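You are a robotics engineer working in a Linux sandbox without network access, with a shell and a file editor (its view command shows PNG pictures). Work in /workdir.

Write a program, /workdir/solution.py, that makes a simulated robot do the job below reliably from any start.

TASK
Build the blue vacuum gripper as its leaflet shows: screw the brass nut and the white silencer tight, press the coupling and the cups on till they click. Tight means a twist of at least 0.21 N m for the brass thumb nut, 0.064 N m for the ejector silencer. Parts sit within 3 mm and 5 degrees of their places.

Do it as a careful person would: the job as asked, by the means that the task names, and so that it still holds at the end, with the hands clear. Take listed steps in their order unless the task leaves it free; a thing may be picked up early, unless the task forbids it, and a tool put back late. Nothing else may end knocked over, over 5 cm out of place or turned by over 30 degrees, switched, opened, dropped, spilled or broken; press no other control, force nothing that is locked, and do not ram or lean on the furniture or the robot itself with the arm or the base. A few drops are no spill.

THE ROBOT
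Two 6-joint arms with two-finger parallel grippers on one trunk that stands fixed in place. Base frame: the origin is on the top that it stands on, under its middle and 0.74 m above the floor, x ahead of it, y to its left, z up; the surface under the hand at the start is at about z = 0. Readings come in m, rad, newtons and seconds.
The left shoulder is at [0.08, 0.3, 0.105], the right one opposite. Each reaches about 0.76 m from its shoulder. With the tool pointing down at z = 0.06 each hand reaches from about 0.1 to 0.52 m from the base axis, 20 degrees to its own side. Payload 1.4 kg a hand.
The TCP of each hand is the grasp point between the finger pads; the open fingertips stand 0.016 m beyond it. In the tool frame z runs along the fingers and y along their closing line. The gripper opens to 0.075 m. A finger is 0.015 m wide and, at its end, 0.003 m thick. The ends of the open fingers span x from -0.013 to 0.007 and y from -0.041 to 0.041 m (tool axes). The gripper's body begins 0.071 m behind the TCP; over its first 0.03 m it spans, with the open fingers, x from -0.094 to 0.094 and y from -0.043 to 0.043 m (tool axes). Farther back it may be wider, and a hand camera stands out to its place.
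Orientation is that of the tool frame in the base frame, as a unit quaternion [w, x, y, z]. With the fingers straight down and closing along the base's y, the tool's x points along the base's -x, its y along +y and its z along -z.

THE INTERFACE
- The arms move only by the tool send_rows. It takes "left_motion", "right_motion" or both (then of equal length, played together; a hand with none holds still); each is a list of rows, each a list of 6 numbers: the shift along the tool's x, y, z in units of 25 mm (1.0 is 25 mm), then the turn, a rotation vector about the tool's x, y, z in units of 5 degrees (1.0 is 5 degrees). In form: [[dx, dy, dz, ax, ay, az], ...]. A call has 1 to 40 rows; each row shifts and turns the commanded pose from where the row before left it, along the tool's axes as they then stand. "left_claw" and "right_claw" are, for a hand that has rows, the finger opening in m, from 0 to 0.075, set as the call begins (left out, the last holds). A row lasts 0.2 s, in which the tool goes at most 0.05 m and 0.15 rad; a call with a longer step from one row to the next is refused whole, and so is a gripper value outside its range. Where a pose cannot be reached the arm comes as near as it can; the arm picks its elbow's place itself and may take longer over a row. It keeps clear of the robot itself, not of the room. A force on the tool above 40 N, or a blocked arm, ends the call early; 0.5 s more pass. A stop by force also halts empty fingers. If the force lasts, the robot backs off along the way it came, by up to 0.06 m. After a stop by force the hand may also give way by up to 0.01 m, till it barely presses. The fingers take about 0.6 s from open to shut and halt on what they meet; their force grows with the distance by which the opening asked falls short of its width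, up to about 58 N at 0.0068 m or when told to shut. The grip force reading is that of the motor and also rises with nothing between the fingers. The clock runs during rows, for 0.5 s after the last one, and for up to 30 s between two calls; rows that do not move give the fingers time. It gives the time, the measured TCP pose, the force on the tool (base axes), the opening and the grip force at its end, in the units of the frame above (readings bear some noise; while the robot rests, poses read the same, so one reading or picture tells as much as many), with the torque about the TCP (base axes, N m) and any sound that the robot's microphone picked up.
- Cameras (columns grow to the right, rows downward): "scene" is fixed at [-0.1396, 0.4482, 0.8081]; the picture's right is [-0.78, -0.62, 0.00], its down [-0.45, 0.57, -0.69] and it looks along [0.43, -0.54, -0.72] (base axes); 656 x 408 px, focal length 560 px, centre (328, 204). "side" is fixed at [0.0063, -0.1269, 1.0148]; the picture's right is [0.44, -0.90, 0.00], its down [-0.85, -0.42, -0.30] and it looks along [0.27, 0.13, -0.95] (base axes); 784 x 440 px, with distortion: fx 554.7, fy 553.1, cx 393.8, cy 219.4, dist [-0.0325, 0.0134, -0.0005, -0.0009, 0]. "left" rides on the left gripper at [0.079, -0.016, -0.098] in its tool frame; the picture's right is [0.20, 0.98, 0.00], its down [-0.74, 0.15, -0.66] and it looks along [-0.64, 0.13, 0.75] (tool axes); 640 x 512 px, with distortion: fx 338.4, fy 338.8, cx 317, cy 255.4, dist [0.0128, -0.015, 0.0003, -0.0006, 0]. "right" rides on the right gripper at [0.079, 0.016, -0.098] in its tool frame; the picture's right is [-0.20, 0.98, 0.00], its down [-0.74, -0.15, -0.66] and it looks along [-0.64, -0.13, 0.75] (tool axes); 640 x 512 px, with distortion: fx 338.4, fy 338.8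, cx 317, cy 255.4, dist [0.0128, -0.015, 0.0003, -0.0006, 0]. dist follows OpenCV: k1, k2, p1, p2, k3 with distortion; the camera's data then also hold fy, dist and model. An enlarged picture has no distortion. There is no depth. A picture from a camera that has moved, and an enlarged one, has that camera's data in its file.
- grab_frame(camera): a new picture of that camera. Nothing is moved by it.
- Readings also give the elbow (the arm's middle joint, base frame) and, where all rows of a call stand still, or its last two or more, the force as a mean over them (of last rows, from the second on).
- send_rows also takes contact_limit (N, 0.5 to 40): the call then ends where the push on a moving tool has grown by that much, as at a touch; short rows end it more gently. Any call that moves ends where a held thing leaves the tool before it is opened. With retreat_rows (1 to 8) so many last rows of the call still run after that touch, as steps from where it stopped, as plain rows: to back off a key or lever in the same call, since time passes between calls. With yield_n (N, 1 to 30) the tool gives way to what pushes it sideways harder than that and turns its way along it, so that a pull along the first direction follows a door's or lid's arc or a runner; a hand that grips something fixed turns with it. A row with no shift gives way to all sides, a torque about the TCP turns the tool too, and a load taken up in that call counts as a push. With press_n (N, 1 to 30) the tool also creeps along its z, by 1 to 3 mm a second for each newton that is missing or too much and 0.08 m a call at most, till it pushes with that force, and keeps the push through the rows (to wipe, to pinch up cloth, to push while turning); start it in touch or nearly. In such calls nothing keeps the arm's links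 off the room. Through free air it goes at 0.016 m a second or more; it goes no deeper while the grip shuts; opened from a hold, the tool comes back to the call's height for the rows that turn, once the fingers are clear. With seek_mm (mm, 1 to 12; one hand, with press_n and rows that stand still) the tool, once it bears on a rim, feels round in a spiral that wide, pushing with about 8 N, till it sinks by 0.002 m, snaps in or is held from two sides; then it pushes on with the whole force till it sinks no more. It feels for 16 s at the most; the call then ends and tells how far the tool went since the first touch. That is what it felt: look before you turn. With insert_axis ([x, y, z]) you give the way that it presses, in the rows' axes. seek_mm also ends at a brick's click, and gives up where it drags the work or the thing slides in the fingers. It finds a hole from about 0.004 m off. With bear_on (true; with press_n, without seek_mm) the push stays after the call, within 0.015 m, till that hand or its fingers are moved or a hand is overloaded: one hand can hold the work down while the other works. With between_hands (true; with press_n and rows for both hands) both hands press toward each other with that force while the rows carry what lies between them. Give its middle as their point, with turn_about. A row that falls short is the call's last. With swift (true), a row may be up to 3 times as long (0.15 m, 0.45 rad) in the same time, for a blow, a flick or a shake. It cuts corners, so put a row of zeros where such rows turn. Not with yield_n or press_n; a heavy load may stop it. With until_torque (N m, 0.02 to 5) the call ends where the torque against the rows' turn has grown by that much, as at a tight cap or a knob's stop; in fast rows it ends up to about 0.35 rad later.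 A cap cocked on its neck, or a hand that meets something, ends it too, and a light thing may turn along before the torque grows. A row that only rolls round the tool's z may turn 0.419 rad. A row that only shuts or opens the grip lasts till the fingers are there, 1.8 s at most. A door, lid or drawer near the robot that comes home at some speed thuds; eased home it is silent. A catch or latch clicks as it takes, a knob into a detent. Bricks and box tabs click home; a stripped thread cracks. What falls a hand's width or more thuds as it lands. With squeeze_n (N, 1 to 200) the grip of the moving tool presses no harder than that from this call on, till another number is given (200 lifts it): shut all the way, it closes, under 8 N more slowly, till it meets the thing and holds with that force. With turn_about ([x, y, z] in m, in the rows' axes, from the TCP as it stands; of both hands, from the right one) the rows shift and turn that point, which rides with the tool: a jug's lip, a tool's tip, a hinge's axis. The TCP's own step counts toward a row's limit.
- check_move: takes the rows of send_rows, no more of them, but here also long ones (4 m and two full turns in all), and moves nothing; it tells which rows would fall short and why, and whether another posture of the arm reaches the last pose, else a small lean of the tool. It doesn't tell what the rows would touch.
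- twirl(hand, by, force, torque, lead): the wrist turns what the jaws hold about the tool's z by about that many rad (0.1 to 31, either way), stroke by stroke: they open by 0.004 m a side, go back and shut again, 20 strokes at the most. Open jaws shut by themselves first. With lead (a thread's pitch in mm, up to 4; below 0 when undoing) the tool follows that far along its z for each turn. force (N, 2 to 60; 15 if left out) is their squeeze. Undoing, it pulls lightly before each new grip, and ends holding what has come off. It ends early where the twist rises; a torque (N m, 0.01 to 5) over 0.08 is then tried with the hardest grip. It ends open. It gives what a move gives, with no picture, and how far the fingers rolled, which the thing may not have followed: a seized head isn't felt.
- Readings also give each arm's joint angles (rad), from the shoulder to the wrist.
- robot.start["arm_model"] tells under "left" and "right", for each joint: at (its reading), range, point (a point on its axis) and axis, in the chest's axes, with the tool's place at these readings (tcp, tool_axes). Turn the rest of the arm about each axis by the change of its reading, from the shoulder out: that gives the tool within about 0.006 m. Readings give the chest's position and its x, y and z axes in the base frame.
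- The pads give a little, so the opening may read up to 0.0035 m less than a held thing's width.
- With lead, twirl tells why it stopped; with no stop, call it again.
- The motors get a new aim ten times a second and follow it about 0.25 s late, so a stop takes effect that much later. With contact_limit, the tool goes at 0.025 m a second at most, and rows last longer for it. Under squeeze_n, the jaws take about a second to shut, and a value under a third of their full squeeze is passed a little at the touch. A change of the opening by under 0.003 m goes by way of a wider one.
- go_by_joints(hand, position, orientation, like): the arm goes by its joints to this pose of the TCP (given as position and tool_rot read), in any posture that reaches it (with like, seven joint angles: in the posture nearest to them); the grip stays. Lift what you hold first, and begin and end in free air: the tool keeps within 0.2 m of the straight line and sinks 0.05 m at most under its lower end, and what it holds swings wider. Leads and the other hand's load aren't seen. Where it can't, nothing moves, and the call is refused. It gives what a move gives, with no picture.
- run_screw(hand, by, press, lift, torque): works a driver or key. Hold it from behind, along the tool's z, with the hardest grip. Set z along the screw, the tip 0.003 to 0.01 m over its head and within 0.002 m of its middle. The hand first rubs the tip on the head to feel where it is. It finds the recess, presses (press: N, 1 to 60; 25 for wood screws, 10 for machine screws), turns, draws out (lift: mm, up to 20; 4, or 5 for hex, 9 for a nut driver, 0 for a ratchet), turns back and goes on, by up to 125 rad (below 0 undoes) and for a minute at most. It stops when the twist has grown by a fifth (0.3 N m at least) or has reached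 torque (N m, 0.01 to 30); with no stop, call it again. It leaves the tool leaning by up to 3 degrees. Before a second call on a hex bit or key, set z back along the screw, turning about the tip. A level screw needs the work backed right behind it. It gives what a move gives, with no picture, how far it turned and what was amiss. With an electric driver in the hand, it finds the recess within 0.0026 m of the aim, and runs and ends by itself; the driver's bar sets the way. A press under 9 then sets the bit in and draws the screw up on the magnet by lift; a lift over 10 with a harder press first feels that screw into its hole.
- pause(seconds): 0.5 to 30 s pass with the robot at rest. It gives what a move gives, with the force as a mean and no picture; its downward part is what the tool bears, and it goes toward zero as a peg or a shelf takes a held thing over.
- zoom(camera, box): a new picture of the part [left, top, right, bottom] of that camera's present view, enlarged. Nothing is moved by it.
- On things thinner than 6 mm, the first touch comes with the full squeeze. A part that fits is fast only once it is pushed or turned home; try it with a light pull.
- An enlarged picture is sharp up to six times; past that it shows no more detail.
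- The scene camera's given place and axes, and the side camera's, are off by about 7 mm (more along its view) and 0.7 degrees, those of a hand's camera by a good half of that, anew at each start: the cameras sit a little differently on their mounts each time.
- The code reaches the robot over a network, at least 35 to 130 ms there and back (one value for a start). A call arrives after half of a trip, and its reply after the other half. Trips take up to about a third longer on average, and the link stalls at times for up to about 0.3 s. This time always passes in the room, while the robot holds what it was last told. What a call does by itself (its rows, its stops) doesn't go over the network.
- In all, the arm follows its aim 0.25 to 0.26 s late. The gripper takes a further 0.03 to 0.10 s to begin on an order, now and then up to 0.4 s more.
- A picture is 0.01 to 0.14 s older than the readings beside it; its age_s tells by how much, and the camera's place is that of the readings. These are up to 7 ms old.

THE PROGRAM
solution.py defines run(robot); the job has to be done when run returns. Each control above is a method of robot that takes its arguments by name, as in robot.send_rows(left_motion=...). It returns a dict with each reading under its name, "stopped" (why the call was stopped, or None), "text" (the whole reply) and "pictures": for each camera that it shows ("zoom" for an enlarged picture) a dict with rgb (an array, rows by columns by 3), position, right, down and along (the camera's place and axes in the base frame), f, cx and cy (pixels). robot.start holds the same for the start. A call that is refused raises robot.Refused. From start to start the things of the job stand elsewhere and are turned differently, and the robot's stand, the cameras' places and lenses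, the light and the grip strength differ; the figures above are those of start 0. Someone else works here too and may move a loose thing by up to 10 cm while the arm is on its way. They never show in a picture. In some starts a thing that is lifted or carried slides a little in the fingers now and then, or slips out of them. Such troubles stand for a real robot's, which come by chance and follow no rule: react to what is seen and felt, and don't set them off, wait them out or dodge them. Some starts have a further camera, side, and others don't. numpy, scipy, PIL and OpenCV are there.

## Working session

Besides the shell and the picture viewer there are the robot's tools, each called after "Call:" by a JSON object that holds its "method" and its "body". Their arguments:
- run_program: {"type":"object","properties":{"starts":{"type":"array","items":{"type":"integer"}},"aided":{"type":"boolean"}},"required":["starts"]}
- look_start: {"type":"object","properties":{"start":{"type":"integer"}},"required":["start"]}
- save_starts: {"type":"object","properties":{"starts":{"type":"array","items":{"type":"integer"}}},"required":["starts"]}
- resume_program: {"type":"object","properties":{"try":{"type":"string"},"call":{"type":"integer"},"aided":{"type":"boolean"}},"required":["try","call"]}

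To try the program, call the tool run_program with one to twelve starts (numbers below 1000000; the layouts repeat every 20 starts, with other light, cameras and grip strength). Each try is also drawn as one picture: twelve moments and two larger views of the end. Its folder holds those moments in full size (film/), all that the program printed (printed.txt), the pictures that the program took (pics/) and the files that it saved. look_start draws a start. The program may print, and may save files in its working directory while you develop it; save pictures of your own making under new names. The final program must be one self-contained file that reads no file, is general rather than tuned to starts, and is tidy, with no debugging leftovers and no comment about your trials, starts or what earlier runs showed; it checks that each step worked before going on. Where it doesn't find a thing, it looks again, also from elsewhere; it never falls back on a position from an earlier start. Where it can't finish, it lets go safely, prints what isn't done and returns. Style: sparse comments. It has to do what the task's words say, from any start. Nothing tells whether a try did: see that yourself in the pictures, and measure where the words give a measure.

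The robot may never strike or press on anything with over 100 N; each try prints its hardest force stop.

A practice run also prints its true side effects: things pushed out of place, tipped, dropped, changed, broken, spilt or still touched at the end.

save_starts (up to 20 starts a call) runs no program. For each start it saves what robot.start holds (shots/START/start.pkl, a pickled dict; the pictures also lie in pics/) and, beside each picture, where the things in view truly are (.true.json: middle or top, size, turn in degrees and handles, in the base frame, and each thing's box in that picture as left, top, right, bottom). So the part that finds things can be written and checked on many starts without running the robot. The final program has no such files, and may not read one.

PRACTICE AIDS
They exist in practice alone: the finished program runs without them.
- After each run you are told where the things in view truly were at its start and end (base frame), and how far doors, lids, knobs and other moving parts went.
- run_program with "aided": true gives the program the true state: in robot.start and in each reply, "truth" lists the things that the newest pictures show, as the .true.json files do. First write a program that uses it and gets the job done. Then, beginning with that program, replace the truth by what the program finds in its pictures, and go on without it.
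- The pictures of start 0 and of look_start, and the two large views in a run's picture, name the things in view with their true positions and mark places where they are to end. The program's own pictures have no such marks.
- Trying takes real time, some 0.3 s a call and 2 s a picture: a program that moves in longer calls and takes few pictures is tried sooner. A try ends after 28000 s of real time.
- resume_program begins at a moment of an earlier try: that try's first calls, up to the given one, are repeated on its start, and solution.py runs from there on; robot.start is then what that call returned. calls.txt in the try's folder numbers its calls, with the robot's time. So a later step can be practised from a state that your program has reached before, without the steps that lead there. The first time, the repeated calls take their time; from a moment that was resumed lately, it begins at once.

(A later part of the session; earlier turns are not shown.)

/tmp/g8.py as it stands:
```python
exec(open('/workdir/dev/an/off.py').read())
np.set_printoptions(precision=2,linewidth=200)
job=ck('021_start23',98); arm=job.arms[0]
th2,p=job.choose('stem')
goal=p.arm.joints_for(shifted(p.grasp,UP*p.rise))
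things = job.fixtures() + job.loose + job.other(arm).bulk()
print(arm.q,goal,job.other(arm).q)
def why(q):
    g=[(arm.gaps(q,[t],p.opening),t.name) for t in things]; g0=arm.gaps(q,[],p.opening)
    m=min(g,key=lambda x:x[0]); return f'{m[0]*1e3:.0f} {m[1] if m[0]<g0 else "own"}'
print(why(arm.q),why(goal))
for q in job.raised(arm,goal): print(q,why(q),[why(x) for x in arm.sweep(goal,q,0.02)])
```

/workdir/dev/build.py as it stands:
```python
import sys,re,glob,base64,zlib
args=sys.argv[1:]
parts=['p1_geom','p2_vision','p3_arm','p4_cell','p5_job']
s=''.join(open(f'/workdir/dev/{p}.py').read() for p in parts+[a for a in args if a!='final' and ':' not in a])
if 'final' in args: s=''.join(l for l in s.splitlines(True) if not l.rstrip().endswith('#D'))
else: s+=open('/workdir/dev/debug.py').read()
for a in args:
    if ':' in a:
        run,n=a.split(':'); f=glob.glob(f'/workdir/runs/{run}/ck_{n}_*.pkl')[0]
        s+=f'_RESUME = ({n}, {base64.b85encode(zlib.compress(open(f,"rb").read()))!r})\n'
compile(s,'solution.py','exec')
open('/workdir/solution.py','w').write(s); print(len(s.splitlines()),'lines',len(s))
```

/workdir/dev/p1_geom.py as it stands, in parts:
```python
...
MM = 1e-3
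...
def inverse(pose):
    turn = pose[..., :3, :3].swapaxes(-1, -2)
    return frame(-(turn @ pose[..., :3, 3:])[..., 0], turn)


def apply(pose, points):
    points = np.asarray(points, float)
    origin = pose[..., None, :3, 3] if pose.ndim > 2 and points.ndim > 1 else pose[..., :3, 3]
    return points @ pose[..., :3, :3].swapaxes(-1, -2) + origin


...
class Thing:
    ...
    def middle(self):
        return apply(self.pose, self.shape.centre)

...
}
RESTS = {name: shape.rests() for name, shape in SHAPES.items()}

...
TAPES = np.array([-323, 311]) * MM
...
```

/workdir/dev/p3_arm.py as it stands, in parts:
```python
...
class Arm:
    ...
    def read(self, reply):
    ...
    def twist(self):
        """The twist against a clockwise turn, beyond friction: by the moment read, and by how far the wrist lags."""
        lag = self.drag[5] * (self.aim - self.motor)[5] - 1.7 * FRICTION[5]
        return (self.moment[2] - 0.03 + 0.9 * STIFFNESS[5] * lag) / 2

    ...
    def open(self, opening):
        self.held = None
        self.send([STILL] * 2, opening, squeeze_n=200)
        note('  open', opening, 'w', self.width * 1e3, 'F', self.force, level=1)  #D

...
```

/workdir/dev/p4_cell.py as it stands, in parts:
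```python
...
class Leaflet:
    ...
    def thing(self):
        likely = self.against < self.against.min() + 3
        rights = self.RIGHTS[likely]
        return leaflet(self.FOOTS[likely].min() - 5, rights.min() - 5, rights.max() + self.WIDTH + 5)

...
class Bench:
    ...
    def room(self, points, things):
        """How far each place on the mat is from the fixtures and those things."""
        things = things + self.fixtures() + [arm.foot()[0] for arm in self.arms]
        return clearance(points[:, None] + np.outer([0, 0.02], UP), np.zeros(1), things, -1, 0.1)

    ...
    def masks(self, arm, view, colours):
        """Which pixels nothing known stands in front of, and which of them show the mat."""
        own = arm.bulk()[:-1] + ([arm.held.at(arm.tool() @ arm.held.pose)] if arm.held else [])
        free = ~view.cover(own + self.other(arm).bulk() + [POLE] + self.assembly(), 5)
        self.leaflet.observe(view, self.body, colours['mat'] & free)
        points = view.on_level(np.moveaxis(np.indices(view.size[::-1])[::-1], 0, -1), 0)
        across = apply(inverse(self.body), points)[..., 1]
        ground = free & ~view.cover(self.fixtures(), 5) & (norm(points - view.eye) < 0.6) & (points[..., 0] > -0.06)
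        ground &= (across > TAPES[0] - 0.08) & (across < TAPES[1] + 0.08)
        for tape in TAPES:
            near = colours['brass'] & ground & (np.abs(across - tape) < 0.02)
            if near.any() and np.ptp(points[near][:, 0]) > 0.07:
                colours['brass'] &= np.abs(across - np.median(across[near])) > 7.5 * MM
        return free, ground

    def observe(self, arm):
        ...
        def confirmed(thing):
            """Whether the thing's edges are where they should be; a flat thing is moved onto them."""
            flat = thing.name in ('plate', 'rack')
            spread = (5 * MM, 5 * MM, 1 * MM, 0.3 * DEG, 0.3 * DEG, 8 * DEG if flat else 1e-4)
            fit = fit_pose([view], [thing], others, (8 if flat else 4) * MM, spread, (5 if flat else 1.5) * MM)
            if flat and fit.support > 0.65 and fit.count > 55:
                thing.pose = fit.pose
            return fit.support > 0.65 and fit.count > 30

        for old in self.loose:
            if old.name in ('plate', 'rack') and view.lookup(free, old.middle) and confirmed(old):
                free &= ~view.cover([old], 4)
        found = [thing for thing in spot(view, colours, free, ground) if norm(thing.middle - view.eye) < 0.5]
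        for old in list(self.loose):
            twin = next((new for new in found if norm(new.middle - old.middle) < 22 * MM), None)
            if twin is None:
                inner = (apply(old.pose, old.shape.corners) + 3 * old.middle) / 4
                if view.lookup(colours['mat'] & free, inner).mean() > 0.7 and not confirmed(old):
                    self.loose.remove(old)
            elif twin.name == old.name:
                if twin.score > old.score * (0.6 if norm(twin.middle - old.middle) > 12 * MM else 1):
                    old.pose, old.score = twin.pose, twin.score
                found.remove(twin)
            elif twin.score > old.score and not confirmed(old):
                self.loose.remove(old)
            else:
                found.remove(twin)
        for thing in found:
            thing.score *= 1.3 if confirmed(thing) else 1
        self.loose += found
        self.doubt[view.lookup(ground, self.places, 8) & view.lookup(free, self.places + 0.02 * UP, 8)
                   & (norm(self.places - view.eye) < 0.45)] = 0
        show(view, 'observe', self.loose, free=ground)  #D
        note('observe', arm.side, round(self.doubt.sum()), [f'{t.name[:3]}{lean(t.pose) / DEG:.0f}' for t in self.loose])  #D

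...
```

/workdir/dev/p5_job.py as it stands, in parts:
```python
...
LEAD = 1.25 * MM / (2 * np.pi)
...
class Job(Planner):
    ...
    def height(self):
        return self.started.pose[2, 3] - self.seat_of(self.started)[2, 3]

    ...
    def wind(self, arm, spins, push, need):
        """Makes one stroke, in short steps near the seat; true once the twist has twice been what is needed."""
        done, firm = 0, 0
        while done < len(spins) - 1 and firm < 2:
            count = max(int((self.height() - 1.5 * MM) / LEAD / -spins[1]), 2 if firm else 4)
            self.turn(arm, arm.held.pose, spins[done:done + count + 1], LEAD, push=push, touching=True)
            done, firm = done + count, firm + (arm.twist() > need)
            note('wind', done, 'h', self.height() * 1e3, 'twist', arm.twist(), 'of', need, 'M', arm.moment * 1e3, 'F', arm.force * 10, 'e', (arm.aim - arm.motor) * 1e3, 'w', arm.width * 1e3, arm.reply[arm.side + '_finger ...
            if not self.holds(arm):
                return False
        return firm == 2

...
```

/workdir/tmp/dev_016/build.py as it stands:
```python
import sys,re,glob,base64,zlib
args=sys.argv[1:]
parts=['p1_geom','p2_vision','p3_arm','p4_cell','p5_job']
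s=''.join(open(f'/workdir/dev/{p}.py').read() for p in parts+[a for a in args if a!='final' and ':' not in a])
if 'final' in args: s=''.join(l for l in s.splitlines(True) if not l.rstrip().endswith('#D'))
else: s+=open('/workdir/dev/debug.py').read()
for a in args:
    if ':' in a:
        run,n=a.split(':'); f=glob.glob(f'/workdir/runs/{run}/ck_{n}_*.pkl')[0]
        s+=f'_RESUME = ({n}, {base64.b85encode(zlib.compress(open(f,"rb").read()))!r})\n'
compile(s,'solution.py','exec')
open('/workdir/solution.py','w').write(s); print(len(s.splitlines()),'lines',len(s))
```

```bash
cd /workdir && for s in 29 22 26; do echo == $s; grep -E 'wind|SLIP|TROUBLE|span|shut' runs/021_start$s/log.txt | awk '/span/{f=1} f' | sed -E 's/ M .* w / w /; s/^ *//; s/ F .*//' | grep -v 'shut 28'| cut -c1-70 | awk '{printf "%-66s| ", $0; if (NR%3==0) print ""}'; echo; done
```

```text
== 29
[459 #204] span -192 height 7.11                                  | [461 #205]   shut 53.6 w 28.1 57.9                                | [466 #206] wind 201 h 6.44 twist 0.0498 of 0.356 w 28.1 57.2      | 
[474 #210]   shut 53.6 w 28.7 58.4                                | [480 #211] wind 228 h 7.17 twist 0.0507 of 0.356 w 28.7 59.1      | [486 #214]   shut 53.6 w 28.3 59.1                                | 
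[492 #215] wind 204 h 6.5 twist 0.0559 of 0.356 w 28.2 58.6       | [499 #219]   shut 53.6 w 28.6 59                                  | [505 #220] wind 165 h 5.42 twist 0.0412 of 0.356 w 28.6 58.7      | 
[511 #223]   shut 53.6 w 28.7 58.8                                | [517 #224] wind 141 h 4.76 twist 0.0174 of 0.356 w 28.7 59.1      | [524 #228]   shut 53.6 w 28.2 58.9                                | 
[530 #229] wind 110 h 3.91 twist -0.0134 of 0.356 w 28.2 59.2     | [536 #232]   shut 53.6 w 28.7 58.5                                | [541 #233] wind 86 h 3.24 twist 0.0325 of 0.356 w 28.7 58.3       | 
[550 #237]   shut 53.6 w 28.8 59.3                                | [555 #238] wind 65 h 2.65 twist 0.0156 of 0.356 w 28.8 58.5       | [561 #241]   shut 53.6 w 28.2 58.4                                | 
[567 #242] wind 41 h 1.98 twist 0.00941 of 0.356 w 28.2 58.7      | [574 #246]   shut 53.6 w 28.7 58.4                                | [578 #247] wind 13 h 1.51 twist 0.0413 of 0.356 w 28.7 59.2       | 
[579 #248] wind 17 h 1.4 twist 0.0283 of 0.356 w 28.7 58.5        | [581 #249] wind 21 h 1.29 twist -0.00994 of 0.356 w 28.7 59.3     | [582 #250] wind 25 h 1.2 twist 0.00234 of 0.356 w 28.7 59         | 
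[589 #254]   shut 53.6 w 28.1 59                                  | [591 #255] wind 4 h 0.982 twist 0.0228 of 0.356 w 28.1 58.8       | [592 #256] wind 8 h 0.871 twist 0.0359 of 0.356 w 28.1 59         | 
[594 #257] wind 12 h 0.76 twist 0.0249 of 0.356 w 28.1 59.2       | [595 #258] wind 16 h 0.649 twist 0.0381 of 0.356 w 28.1 59.1      | [597 #259] wind 20 h 0.538 twist 0.0677 of 0.356 w 28.1 59.3      | 
[599 #260] wind 24 h 0.427 twist 0.0466 of 0.356 w 28.1 59        | [606 #264]   shut 53.6 w 28.8 58.9                                | [608 #265] wind 4 h 0.0533 twist 0.0352 of 0.356 w 28.8 59.2      | 
[610 #266] wind 8 h 0 twist 0.116 of 0.356 w 28.8 59.3            | [611 #267] wind 12 h 0 twist 0.306 of 0.356 w 28.8 58.5           | [613 #268] wind 16 h 0 twist 0.576 of 0.356 w 28.3 58.7           | 
[614 #269] wind 18 h 0 twist 0.833 of 0.356 w 28.3 59.4           | [688 #308] span -192 height 3.21                                  | [690 #309]   shut 27.9 w 16.2 27                                  | 
[695 #310] wind 61 h 2.54 twist -0.0171 of 0.122 w 16.2 26.9      | [703 #314]   shut 27.9 w 16.2 29                                  | [709 #315] wind 74 h 2.9 twist -0.0262 of 0.122 w 16.1 28.3       | 
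[715 #318]   shut 27.9 w 16.2 28.1                                | [721 #319] wind 50 h 2.23 twist 0.0181 of 0.122 w 16.2 28.3       | [728 #323]   shut 27.9 w 16.4 23.2                                | 
[733 #324] wind 15 h 1.51 twist -0.018 of 0.122 w 15.7 29         | [735 #325] wind 19 h 1.4 twist -0.00869 of 0.122 w 15.7 28.4      | [736 #326] wind 23 h 1.29 twist -0.0344 of 0.122 w 15.7 28.7      | 
[737 #327] wind 27 h 1.26 twist 0.0229 of 0.122 w 15.7 29.2       | [744 #331]   shut 27.9 w 15.8 28.3                                | [746 #332] wind 4 h 1.27 twist -0.0382 of 0.122 w 15.8 27.9       | 
[748 #333] wind 8 h 1.16 twist -0.0395 of 0.122 w 15.8 28.3       | [749 #334] wind 12 h 1.05 twist -0.0098 of 0.122 w 15.8 28.7      | [751 #335] wind 16 h 0.94 twist 0.00609 of 0.122 w 15.8 28.3      | 
[752 #336] wind 20 h 0.829 twist 0.0184 of 0.122 w 15.8 28.4      | [754 #337] wind 24 h 0.718 twist 0.0131 of 0.122 w 15.8 28.3      | [762 #341]   shut 27.9 w 15.9 28.8                                | 
[763 #342] wind 4 h 0.436 twist -0.0192 of 0.122 w 15.9 29.3      | [765 #343] wind 8 h 0.325 twist -0.00832 of 0.122 w 15.9 28.8     | [766 #344] wind 12 h 0.214 twist 0.000657 of 0.122 w 16 28.8      | 
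[768 #345] wind 16 h 0.103 twist 0.186 of 0.122 w 16 29.2         | [769 #346] wind 18 h 0.0471 twist 0.279 of 0.122 w 15.9 28.7      | 
== 22
[304 #156] span -192 height 7.39                                  | [305 #157]   shut 53.6 w 28.8 53.6                                | [311 #158] wind 211 h 6.72 twist 0.0422 of 0.356 w 28.8 53.6      | 
[318 #162]   shut 53.6 w 28.4 55                                  | [324 #163] wind 179 h 5.81 twist -0.00175 of 0.356 w 28 54.7      | [330 #166]   shut 53.6 w 28.8 54.6                                | 
[336 #167] wind 155 h 5.15 twist 0.0177 of 0.356 w 28.7 54.9      | [343 #171]   shut 53.6 w 28.4 54.8                                | [349 #172] wind 128 h 4.4 twist 0.0538 of 0.356 w 28.4 55.3       | 
[355 #175]   shut 53.6 w 28.6 55                                  | [361 #176] wind 104 h 3.73 twist 0.037 of 0.356 w 28.6 54.5       | [368 #180]   shut 53.6 w 28.4 55                                  | 
[374 #181] wind 78 h 3 twist 0.026 of 0.356 w 28.4 55.4           | [380 #184]   shut 53.6 w 28 55                                    | [386 #185] wind 54 h 2.34 twist 0.0487 of 0.356 w 28.1 54.8       | 
[393 #189]   shut 53.6 w 28.8 55.3                                | [399 #190] wind 35 h 1.83 twist 0.00635 of 0.356 w 28.8 55.1      | [405 #193]   shut 53.6 w 28.5 54.9                                | 
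[408 #194] wind 11 h 1.53 twist 0.055 of 0.356 w 28.5 55          | [410 #195] wind 15 h 1.42 twist 0.0468 of 0.356 w 28.5 55.2       | [411 #196] wind 19 h 1.31 twist 0.0522 of 0.356 w 28.5 54.8       | 
[413 #197] wind 23 h 1.19 twist 0.0219 of 0.356 w 28.5 54.9       | [414 #198] wind 27 h 1.17 twist 0.0522 of 0.356 w 28.5 54.9       | [421 #202]   shut 53.6 w 28.5 55                                  | 
[423 #203] wind 5 h 1.51 twist 0.0702 of 0.356 w 28.6 55          | [424 #204] wind 9 h 1.4 twist 0.0521 of 0.356 w 28.6 55.2         | [426 #205] wind 13 h 1.29 twist 0.0258 of 0.356 w 28.6 55.1       | 
[428 #206] wind 17 h 1.18 twist 0.0308 of 0.356 w 28.6 55.6       | [429 #207] wind 21 h 1.07 twist 0.0215 of 0.356 w 28.6 54.8       | [430 #208] wind 25 h 0.985 twist 0.0244 of 0.356 w 28.6 55.2      | 
[437 #212]   shut 53.6 w 28.6 54.6                                | [439 #213] wind 4 h 0 twist 0.0243 of 0.356 w 28.6 54.2           | [441 #214] wind 8 h 0 twist 0.0604 of 0.356 w 28.6 54.7           | 
[442 #215] wind 12 h 0 twist 0.0898 of 0.356 w 28.6 54.5          | [444 #216] wind 16 h 0 twist 0.0448 of 0.356 w 28.6 54.9          | [446 #217] wind 20 h 0 twist 0.0745 of 0.356 w 28.6 55            | 
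[447 #218] wind 24 h 0 twist 0.0423 of 0.356 w 28.6 55.4          | [454 #222]   shut 64.3 w 27.9 54.6                                | [456 #223] wind 4 h 0.181 twist 0.0408 of 0.335 w 27.9 55         | 
[458 #224] wind 8 h 0.07 twist 0.136 of 0.335 w 27.9 55.2         | [459 #225] wind 12 h 0 twist 0.342 of 0.335 w 27.9 55.4           | [460 #226] wind 14 h 0 twist 0.528 of 0.335 w 27.9 54.6           | 
[496 #246] span -192 height 2.78                                  | [497 #247]   shut 27.9 w 16.5 24.4                                | [503 #248] wind 45 h 2.11 twist 0.0339 of 0.122 w 16.5 24.4       | 
[510 #252]   shut 27.9 w 16.2 27                                  | [515 #253] wind 44 h 2.07 twist 0.0441 of 0.122 w 16.2 26.1       | [522 #256]   shut 27.9 w 15.8 25                                  | 
[527 #257] wind 20 h 1.51 twist 0.034 of 0.122 w 15.8 24.3        | [528 #258] wind 24 h 1.4 twist 0.0509 of 0.122 w 15.8 25          | [535 #262]   shut 27.9 w 16.1 27.2                                | 
[537 #263] wind 4 h 1.44 twist 0.0607 of 0.122 w 16.1 26.3        | [539 #264] wind 8 h 1.33 twist 0.0611 of 0.122 w 16.1 26.1        | [540 #265] wind 12 h 1.22 twist 0.0467 of 0.122 w 16.1 26.5       | 
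[542 #266] wind 16 h 1.11 twist 0.0396 of 0.122 w 16.1 27         | [543 #267] wind 20 h 0.995 twist 0.0396 of 0.122 w 16.1 26.9      | [545 #268] wind 24 h 0.884 twist 0.043 of 0.122 w 16.1 27.1       | 
[552 #272]   shut 27.9 w 16 24.7                                  | [554 #273] wind 4 h 0.608 twist 0.0591 of 0.122 w 16 24.4         | [555 #274] wind 8 h 0.497 twist 0.0358 of 0.122 w 16 24.3         | 
[557 #275] wind 12 h 0.386 twist 0.024 of 0.122 w 16 24.2         | [558 #276] wind 16 h 0.275 twist 0.0416 of 0.122 w 16 24.4        | [560 #277] wind 20 h 0.163 twist 0.0361 of 0.122 w 16 24.7        | 
[562 #278] wind 24 h 0.0523 twist 0.0206 of 0.122 w 16 24         | [569 #282]   shut 27.9 w 16 26.9                                  | [570 #283] wind 4 h 0 twist 0.0517 of 0.122 w 16 26.8             | 
[572 #284] wind 8 h 0 twist 0.0372 of 0.122 w 16 27               | [574 #285] wind 12 h 0 twist 0.0225 of 0.122 w 16 26.4            | [575 #286] wind 16 h 0 twist 0.209 of 0.122 w 16.2 26.7           | 
[576 #287] wind 18 h 0 twist 0.26 of 0.122 w 16 26.8              | 
== 26
[383 #188] span -192 height 7.33                                  | [384 #189]   shut 53.6 w 29.1 46.1                                | [390 #190] wind 209 h 6.66 twist 0.0748 of 0.356 w 29.1 46.6      | 
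[397 #194]   shut 53.6 w 28.2 50.4                                | [403 #195] wind 176 h 5.74 twist 0.0484 of 0.356 w 28.1 50.6      | [409 #198]   shut 53.6 w 28.8 51.9                                | 
[415 #199] wind 152 h 5.07 twist 0.0481 of 0.356 w 28.7 51.2      | [423 #203]   shut 53.6 w 28.5 51.4                                | [428 #204] wind 124 h 4.3 twist 0.0289 of 0.356 w 28.5 51.1       | 
[435 #207]   shut 53.6 w 28.2 51.1                                | [441 #208] wind 100 h 3.63 twist 0.0772 of 0.356 w 28.1 51.3      | [448 #212]   shut 53.6 w 28.9 51.7                                | 
[454 #213] wind 81 h 3.08 twist 0.0678 of 0.356 w 28.9 52.3       | [460 #216]   shut 53.6 w 28.2 51.3                                | [465 #217] wind 57 h 2.42 twist 0.0385 of 0.356 w 28.2 51         | 
[472 #221]   shut 53.6 w 28.5 52.9                                | [478 #222] wind 45 h 2.08 twist 0.05 of 0.356 w 28.6 53.2         | [485 #225]   shut 53.6 w 29 50.5                                  | 
[490 #226] wind 21 h 1.5 twist 0.0401 of 0.356 w 29 49.6          | [491 #227] wind 25 h 1.42 twist 0.0545 of 0.356 w 29 50.2         | [498 #231]   shut 53.6 w 28.1 50.9                                | 
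[500 #232] wind 4 h 1.27 twist 0.00368 of 0.356 w 28.1 51.2       | [502 #233] wind 8 h 1.16 twist 0.0514 of 0.356 w 28.1 51          | [504 #234] wind 12 h 1.05 twist 0.0402 of 0.356 w 28.1 50.4       | 
[505 #235] wind 16 h 0.941 twist 0.0475 of 0.356 w 28.1 50.2      | [507 #236] wind 20 h 0.829 twist 0.0335 of 0.356 w 28.1 50.5      | [508 #237] wind 24 h 0.718 twist 0.0438 of 0.356 w 28.1 50.8      | 
[515 #241]   shut 53.6 w 28.7 51.9                                | [517 #242] wind 4 h 0.425 twist 0.0301 of 0.356 w 28.7 52         | [519 #243] wind 8 h 0.314 twist 0.0342 of 0.356 w 28.7 51.4       | 
[520 #244] wind 12 h 0.202 twist 0.0289 of 0.356 w 28.7 50.9      | [522 #245] wind 16 h 0.0913 twist 0.0294 of 0.356 w 28.7 52.3     | [524 #246] wind 20 h 0 twist 0.0458 of 0.356 w 28.7 51.7          | 
[525 #247] wind 24 h 0 twist 0.0368 of 0.356 w 28.7 51.6          | [532 #251]   shut 53.6 w 28.8 52.2                                | [534 #252] wind 4 h 0 twist 0.0245 of 0.356 w 28.8 51.9           | 
[536 #253] wind 8 h 0 twist 0.142 of 0.356 w 28.8 51.5            | [537 #254] wind 12 h 0 twist 0.31 of 0.356 w 28.8 51.7            | [539 #255] wind 16 h 0 twist 0.558 of 0.356 w 29 53               | 
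[540 #256] wind 18 h 0 twist 0.4 of 0.356 w 28.2 48.8             | [569 #274] span -192 height 2.76                                  | [570 #275]   shut 27.9 w 16.1 29.6                                | 
[576 #276] wind 45 h 2.1 twist 0.0216 of 0.122 w 16.1 29.1        | [583 #280]   shut 27.9 w 16.3 29.2                                | [589 #281] wind 44 h 2.06 twist 0.0206 of 0.122 w 16.3 29.3       | 
[596 #284]   shut 27.9 w 15.7 28.8                                | [601 #285] wind 20 h 1.5 twist -0.00158 of 0.122 w 15.7 28.6      | [602 #286] wind 24 h 1.39 twist -0.0174 of 0.122 w 15.7 28.8      | 
[610 #290]   shut 27.9 w 16.1 23.9                                | [612 #291] wind 4 h 1.21 twist 0.0297 of 0.122 w 16.1 22.9        | [614 #292] wind 8 h 1.1 twist 0.00245 of 0.122 w 16.1 22.8        | 
[615 #293] wind 12 h 0.987 twist 0.00782 of 0.122 w 16.1 23.6     | [617 #294] wind 16 h 0.876 twist 0.0493 of 0.122 w 16.1 22.9      | [618 #295] wind 20 h 0.765 twist 0.0248 of 0.122 w 16.1 23.7      | 
[620 #296] wind 24 h 0.653 twist 0.0302 of 0.122 w 16.1 23.2      | [627 #300]   shut 27.9 w 16 29.5                                  | [629 #301] wind 4 h 0.526 twist 0.024 of 0.122 w 16 29.3          | 
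[631 #302] wind 8 h 0.415 twist 0.0122 of 0.122 w 16 29.5         | [632 #303] wind 12 h 0.304 twist 0.0306 of 0.122 w 16 29.3        | [634 #304] wind 16 h 0.193 twist 0.0108 of 0.122 w 16 28.8        | 
[636 #305] wind 20 h 0.0815 twist 0.0293 of 0.122 w 16 29.1       | [637 #306] wind 24 h 0 twist 0.0611 of 0.122 w 16 29.2            | [644 #310]   shut 27.9 w 16.1 23.5                                | 
[646 #311] wind 4 h 0 twist 0.0206 of 0.122 w 16.1 23.1           | [648 #312] wind 8 h 0 twist 0.0484 of 0.122 w 16.1 23.7           | [650 #313] wind 12 h 0 twist 0.0174 of 0.122 w 16.1 23.1          | 
[651 #314] wind 16 h 0 twist 0.163 of 0.122 w 16.1 23.6           | [652 #315] wind 18 h 0 twist 0.192 of 0.122 w 16.1 23             | 
```

```bash
cd /workdir && for s in 29 26; do echo == $s; grep -v '^  ' runs/021_start$s/log.txt | sed 's/np.float64//g' | grep -E 'PLAN|TROUBLE|peck|\] part|cpu|calibrated' | cut -c1-150; done
```

```text
== 29
[28 #15] calibrated right [-0.  -4.8 -2.5 15.9  6.6 62.5  0.   0.  -0.6 -1.7 -2.2 -0.   3.8 -1.6  4.5 -3.9 -1.   1.5] [341.9 -55.   44.3  -1.9   4.6  
[65 #26] calibrated left [ -2.5  -8.2  -4.8 -34.1  16.6  32.8  -0.1   0.3  -0.9   4.7 -10.9   0.2  -3.7   2.8   2.8  -1.4  -8.2   1.7] [341.9 -55.   4
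[127 #42] PLAN stem direct [ 362.9 -191.3   23.5]mm right 3.1 tilt 0 None
[141 #46] part stem [(0.66), (0.23)] 94 [ 361.5 -189.9   -1.1]mm [-1.4  1.4 -1.1 -5.4 11.3  0. ]
[164 #60] peck stem [0. 0. 0.]mm miss [ 0.3 -0.9  3. ]mm F [-2.4 -1.  -0.5] 
[170 #65] PLAN stem direct [442.1  60.   23.5]mm left 4.6 tilt 10 None
[181 #69] part stem [(0.76), (0.28)] 110 [442.1  61.4  -1. ]mm [-0.   1.3 -1.   3.   8.2 -0. ]
[208 #81] peck stem [0. 0. 0.]mm miss [ 1.5 -0.6 11.4]mm F [ 0.6 -0.5  3. ] 
[211 #82] peck stem [0. 0. 0.]mm miss [0.3 0.3 5.6]mm F [-1.2  1.5 -0.1] 
[216 #87] PLAN stem direct [211.9  25.2  23.5]mm right 3.2 tilt 0 None
[229 #91] part stem [(0.62), (0.13)] 90 [210.5  28.3   0.7]mm [-1.4  3.1  0.7 -2.6  9.2 -0. ]
[253 #105] peck stem [0. 0. 0.]mm miss [ 1.4  0.9 12.2]mm F [1.8 2.2 4.1] 
[256 #106] peck stem [0. 0. 0.]mm miss [-0.2  0.3  8.8]mm F [3.7 1.7 1. ] 
[259 #107] peck stem [0.3 1.2 0. ]mm miss [0.1 0.5 6.9]mm F [2.9 2.9 2.3] 
[264 #112] PLAN stem direct [440.8 248.5  23.5]mm left 4.3 tilt 0 None
[274 #115] part stem [(0.86), (0.18)] 120 [440.7 253.   -0.3]mm [-0.1  4.5 -0.3 10.4  2.5 -0. ]
[307 #129] peck stem [0. 0. 0.]mm miss [ 1.2 -2.5 11.7]mm F [-1.   0.8  3.4] 
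[310 #130] peck stem [0. 0. 0.]mm miss [ 0.4 -0.8 12.1]mm F [ 1.8 -1.3  4.3] 
[313 #131] peck stem [0.6 1.  0. ]mm miss [-0.8  2.  12.1]mm F [ 2.1 -1.6  4.5] 
[316 #132] peck stem [-0.6 -1.   0. ]mm miss [-0.  -1.9 11.9]mm F [ 3.5 -2.1  4.8] 
[322 #135] peck stem [0. 0. 0.]mm miss [ 0.2 -0.7 12.1]mm F [ 2.1 -1.   4.4] 
[325 #136] peck stem [0. 0. 0.]mm miss [0.3 1.  3.6]mm F [-0.8  0.3  0. ] 
[331 #141] PLAN plate direct [ 359.  -369.3    3.9]mm right 8.5 tilt 30 None
[342 #145] part plate [(0.9)] 210 [ 358.7 -367.8    1.4]mm [-0.3  1.5  2.  -9.8  5.1 -8.8]
[370 #159] peck plate [0. 0. 0.]mm miss [ 0.2  0.1 24. ]mm F [ 1.5  0.1 -0.2] 
[373 #160] peck plate [0. 0. 0.]mm miss [-0.3  0.3 18.9]mm F [ 0.3 -0.9 -0.8] 
[376 #161] peck plate [0. 0. 0.]mm miss [-0.  -0.1 13.4]mm F [ 1.6  0.5 -0.1] 
[382 #166] PLAN nut shifting [391.3 230.7   7.5]mm left 3.9 tilt 0 [236.1 -45.2   0. ]mm
[396 #170] part nut [(0.78), (0.48)] 85 [390.8 236.2   1.6]mm [-0.4  5.5  1.6 -1.4 -2.1 -0. ]
[419 #185] PLAN nut direct [238.4 -46.6   7.5]mm right 6.8 tilt 0 None
[432 #190] part nut [(0.77), (0.46)] 84 [238.8 -46.1   1. ]mm [ 0.4  0.5  1.  -0.1 -1.9  0. ]
[459 #204] peck nut [-0.  0.  0.]mm miss [-0.5  0.3  7.1]mm F [1.9 1.5 2.6] 
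[616 #272] PLAN silencer shifting [478.5 147.4  14.5]mm left 3.6 tilt 0 [236.1 -45.2   0. ]mm
[631 #276] part silencer [(0.88), (0.32)] 133 [479.1 147.4  -0.3]mm [ 0.6  0.  -0.3  1.4 -4.7 -0. ]
[654 #290] PLAN silencer direct [238.9 -45.9  14.5]mm right 5.1 tilt 0 None
[666 #295] part silencer [(0.87), (0.4)] 132 [239.9 -44.2  -0.1]mm [ 1.1  1.6 -0.1  3.8  2.  -0. ]
[688 #308] peck silencer [-0.  0.  0.]mm miss [-0.4  0.3  3.2]mm F [-300. -300.  100.]mm 
[771 #349] PLAN coupling direct [ 171.8 -131.9   11.9]mm right 4.5 tilt 0 None
[778 #352] part coupling [(0.87), (0.41)] 119 [ 169.2 -126.6    1.9]mm [-2.6  5.3  1.9  1.4  0.8 -0. ]
[806 #365] peck coupling [0. 0. 0.]mm miss [-0.1  0.5  5.8]mm F [1.1 0.6 3.2] 
[815 #372] PLAN cup direct [481.2 -66.2  12. ]mm right 3.9 tilt 0 None
[825 #376] part cup [(0.93), (0.16)] 105 [481.5 -67.7  -0.1]mm [ 0.3 -1.5 -0.1 -4.4  7.1 -0. ]
[851 #389] peck cup [0. 0. 0.]mm miss [-0.4  0.2  0.7]mm F [-1.   0.   0.8] 
[856 #394] PLAN cup direct [ 242.6 -169.3   12. ]mm right 3 tilt 0 None
[861 #397] part cup [(0.95), (0.18)] 106 [ 241.5 -169.3    1.1]mm [-1.1  0.   1.1 -4.8 -4.4  0. ]
[881 #409] peck cup [0. 0. 0.]mm miss [-0.4  0.2  1.3]mm F [-1.2 -0.4 -1.2] 
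[886 #414] PLAN cup direct [ 451.4 -167.6   12. ]mm right 3.7 tilt 0 None
[892 #417] part cup [(0.96), (0.15)] 107 [ 451.6 -165.6    0.8]mm [ 0.1  2.1  0.8 -1.   4.1  0. ]
[916 #431] peck cup [-0.  0.  0.]mm miss [ 0.6 -0.4  6.2]mm F [-0.1  1.4  2. ] 
[919 #432] peck cup [-0.  0.  0.]mm miss [-0.2  0.1  2.5]mm F [1.3 1.4 1.3] 
[924 #437] PLAN cup direct [ 308.8 -227.3   12. ]mm right 3.7 tilt 10 None
[931 #440] part cup [(0.94), (0.18)] 117 [ 311.8 -226.9    0.9]mm [ 3.   0.4  0.9 -3.3 -1.6 -0. ]
[957 #455] peck cup [0. 0. 0.]mm miss [ 1.4 -0.2  0.4]mm F [0.8 1.1 1.4] 
[968 #461] cpu 195
== 26
[22 #15] calibrated right [  0.1  -4.5  10.4  20.7 -36.4  77.3   0.    0.   -1.2  -3.6  -3.8   0.    7.6  -0.6  -3.3  -0.2  -3.1   0.4] [ 287.7 -105.9
[56 #26] calibrated left [ -6.5  -1.9 -16.1   6.9 -30.1  -7.   -1.7  -0.8  -0.8   4.8  -4.1   0.4  -4.1   0.7   4.9  -4.8   2.7   4.7] [ 287.7 -105.9 
[82 #33] PLAN stem direct [179.2 -92.8  23.5]mm right 3 tilt 0 None
[92 #35] part stem [(0.9), (0.27)] 129 [180.3 -90.9   1.4]mm [ 1.1  1.9  1.4  2.7  4.8 -0. ]
[122 #49] peck stem [0. 0. 0.]mm miss [-0.   0.3  5.4]mm F [1.2 0.6 1.1] 
[127 #54] PLAN stem direct [179.5 -20.6  23.5]mm right 3 tilt 0 None
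[131 #57] part stem [(0.87), (0.21)] 125 [177.8 -17.9   1.1]mm [-1.7  2.7  1.1  0.8  5.7 -0. ]
[159 #71] peck stem [0. 0. 0.]mm miss [0.4 0.5 6.8]mm F [ 600. -500.  300.]mm 
[165 #76] PLAN stem direct [207.8 109.2  23.5]mm left 3.4 tilt 0 None
[174 #79] part stem [(0.62), (0.24)] 88 [207.3 106.9   0.9]mm [-0.5 -2.3  0.9  5.6  7.2 -0. ]
[205 #93] peck stem [0. 0. 0.]mm miss [ 0.3 -0.4  2.7]mm F [-1.   0.7  0.1] 
[210 #98] PLAN stem direct [291.5 158.1  23.5]mm left 3.7 tilt 0 None
[215 #101] part stem [(0.66), (0.19)] 92 [291.8 157.9  -0.6]mm [ 0.3 -0.3 -0.6  3.4  7.9 -0. ]
[241 #115] peck stem [0. 0. 0.]mm miss [-1.2 -0.9 10.8]mm F [-2.1  2.7 -0.7] 
[244 #116] peck stem [0. 0. 0.]mm miss [ 1.  -1.2  9.8]mm F [ 0.9 -1.4  2.6] 
[247 #117] peck stem [0.8 0.9 0. ]mm miss [ 0.   1.2 10.9]mm F [ 3.8 -4.   3.7] 
[250 #118] peck stem [-0.8 -0.9  0. ]mm miss [ 0.6 -1.   9.8]mm F [ 400. -700.  500.]mm 
[256 #121] peck stem [0. 0. 0.]mm miss [-0.5  0.  11. ]mm F [ 1.  -1.3  3. ] 
[259 #122] peck stem [0. 0. 0.]mm miss [ 0.7 -1.5 10.1]mm F [ 1.6 -1.   2.2] 
[262 #123] peck stem [0.8 0.9 0. ]mm miss [ 1.8 -0.1  4.5]mm F [ 0.  -1.1 -0.7] 
[267 #128] PLAN plate direct [ 235.4 -346.3    4.9]mm right 5 tilt 0 None
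[278 #132] part plate [(0.87)] 204 [ 236.5 -345.8    1.1]mm [ 1.1  0.5  0.7 -4.   0.7 -5.1]
[301 #145] peck plate [-0.  0.  0.]mm miss [ 0.1 -0.  22.1]mm F [ 0.6  1.5 -0.5] 
[304 #146] peck plate [-0.  0.  0.]mm miss [ 0.8 -0.  15.2]mm F [1.2 1.8 0.2] 
[307 #147] peck plate [-0.  0.  0.]mm miss [0.9 0.8 8.9]mm F [1.5 2.9 0.1] 
[313 #152] PLAN nut shifting [  75.6 -170.     7.5]mm right 5.8 tilt 10 [185.3 -82.3   0. ]mm
[323 #155] part nut [(0.8), (0.47)] 86 [  76.2 -170.5    1.2]mm [ 0.61 -0.52  1.18  0.12 -0.25  0.  ]
[353 #171] PLAN nut direct [186.  -81.    7.5]mm right 6.7 tilt 0 None
[358 #175] part nut [(0.66), (0.47)] 72 [185.3 -80.1   1.2]mm [-0.7  0.9  1.2  1.7 -0.7 -0. ]
[383 #188] peck nut [-0.  0.  0.]mm miss [0.1 0.7 7.3]mm F [ 0.6 -0.3  3.1] 
[543 #259] PLAN silencer direct [ 200.6 -208.    14.5]mm right 5.1 tilt 0 None
[548 #262] part silencer [(0.89), (0.45)] 134 [ 201.  -206.8   -0.1]mm [ 0.4  1.2 -0.1  8.   2.2  0. ]
[569 #274] peck silencer [-0.  0.  0.]mm miss [0.5 1.2 2.8]mm F [-0.1  1.4  3.6] 
[655 #318] PLAN coupling direct [408.3 -96.2  11.9]mm right 4.6 tilt 0 None
[662 #321] part coupling [(0.85), (0.42)] 116 [407.  -96.    0.4]mm [-1.4  0.3  0.4 -1.8  6.1  0. ]
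[687 #335] peck coupling [0. 0. 0.]mm miss [0.1 0.7 6.7]mm F [0.8 1.8 3.9] 
[695 #342] PLAN cup direct [ 190.1 -143.6   12. ]mm right 2.8 tilt 0 None
[701 #346] part cup [(0.96), (0.15)] 107 [ 189.7 -144.1    1.5]mm [-0.4 -0.5  1.5  4.9  2.8 -0. ]
[723 #359] peck cup [0. 0. 0.]mm miss [0.2 0.6 1.5]mm F [-0.2  1.6  1.3] 
[728 #364] PLAN cup direct [120.4 -45.   12. ]mm right 2.7 tilt 0 None
[734 #368] part cup [(0.96), (0.24)] 107 [119.8 -47.3   1.4]mm [-0.7 -2.2  1.4  6.1  4.5 -0. ]
[760 #381] peck cup [0. 0. 0.]mm miss [0.1 0.  2. ]mm F [300. 700. 700.]mm 
[765 #386] PLAN cup direct [405.3  51.7  12. ]mm right 4.5 tilt 0 None
[773 #390] part cup [(0.95), (0.23)] 106 [403.5  51.1  -0.1]mm [-1.9 -0.7 -0.1 -8.5  6.8  0. ]
[799 #404] peck cup [0. 0. 0.]mm miss [-0.5  0.6  1.5]mm F [ 100. -500.  200.]mm 
[804 #409] PLAN cup direct [ 384.1 -334.7   12. ]mm right 2.9 tilt 0 None
[810 #413] part cup [(0.97), (0.16)] 111 [ 386.8 -333.8    0.5]mm [ 2.7  0.9  0.5 -6.5  3.6  0. ]
[838 #428] peck cup [0. 0. 0.]mm miss [-0.3 -0.1  2.9]mm F [-1.2 -1.8 -1.3] 
[849 #434] cpu 172
```

```bash
cd /workdir && python - <<'E'
p='dev/p4_cell.py'; s=open(p).read()
s=s.replace("""        for thing in found:
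            thing.score *= 1.3 if confirmed(thing) else 1
        self.loose += found
""","""        for thing in found:
            flats = [old for old in self.loose if old.name in FLAT]
            if self.room(np.array([[*thing.middle[:2], 0.008]]), flats)[0] > 2 * MM:
                thing.score *= 1.3 if confirmed(thing) else 1
                self.loose.append(thing)
""")
s=s.replace("thing.name in ('plate', 'rack')","thing.name in FLAT").replace("old.name in ('plate', 'rack')","old.name in FLAT")
s=s.replace("""        across = apply(inverse(self.body), points)[..., 1]
""","""        ahead, across, _ = np.moveaxis(apply(inverse(self.body), points), -1, 0)
""")
s=s.replace("""        ground &= (across > TAPES[0] - 0.08) & (across < TAPES[1] + 0.08)
""","""        ground &= (across > TAPES[0] - 0.08) & (across < TAPES[1] + 0.08) & (ahead < 0.32)
""")
open(p,'w').write(s)
p='dev/p1_geom.py'; s=open(p).read()
s=s.replace("RESTS = {","FLAT = ('plate', 'rack')\nRESTS = {")
open(p,'w').write(s)
p='dev/p5_job.py'; s=open(p).read()
s=s.replace("""        done, firm = 0, 0
        while done < len(spins) - 1 and firm < 2:
            count = max(int((self.height() - 1.5 * MM) / LEAD / -spins[1]), 2 if firm else 4)
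""","""        done, firm, least = 0, 0, 4
        while done < len(spins) - 1 and firm < 2:
            count = max(int((self.height() - 1.5 * MM) / LEAD / -spins[1]), least)
""")
s=s.replace("""            done, firm = done + count, firm + (arm.twist() > need)
""","""            done, firm = done + count, firm + (arm.twist() > need)
            least = 1 if arm.twist() > need else 2 if arm.twist() > 0.4 * need + 0.03 else 4
""")
open(p,'w').write(s)
E
python dev/build.py; sed -i 's/^goal=/job.arms[1].motor=job.parking(job.arms[1]); th2,p=job.choose("stem"); goal=/' /tmp/g8.py; echo 'print(job.route(arm,goal,p.opening))' >> /tmp/g8.py; python /tmp/g8.py | tail -3
```

```text
1996 lines 101011
[ 1.5  -0.15  2.02  1.48  1.49  0.52] 7 pole ['7 pole', '7 pole', '7 pole', '7 pole']
[ 1.43 -0.38  2.01  1.46  1.41  0.45] 26 back ['10 pole', '13 pole', '16 pole', '20 pole', '25 pole', '26 back']
[array([ 1.43, -0.38,  2.01,  1.46,  1.41,  0.45]), array([ 1.5 , -0.09,  2.27,  1.16,  1.49,  0.52])]
```

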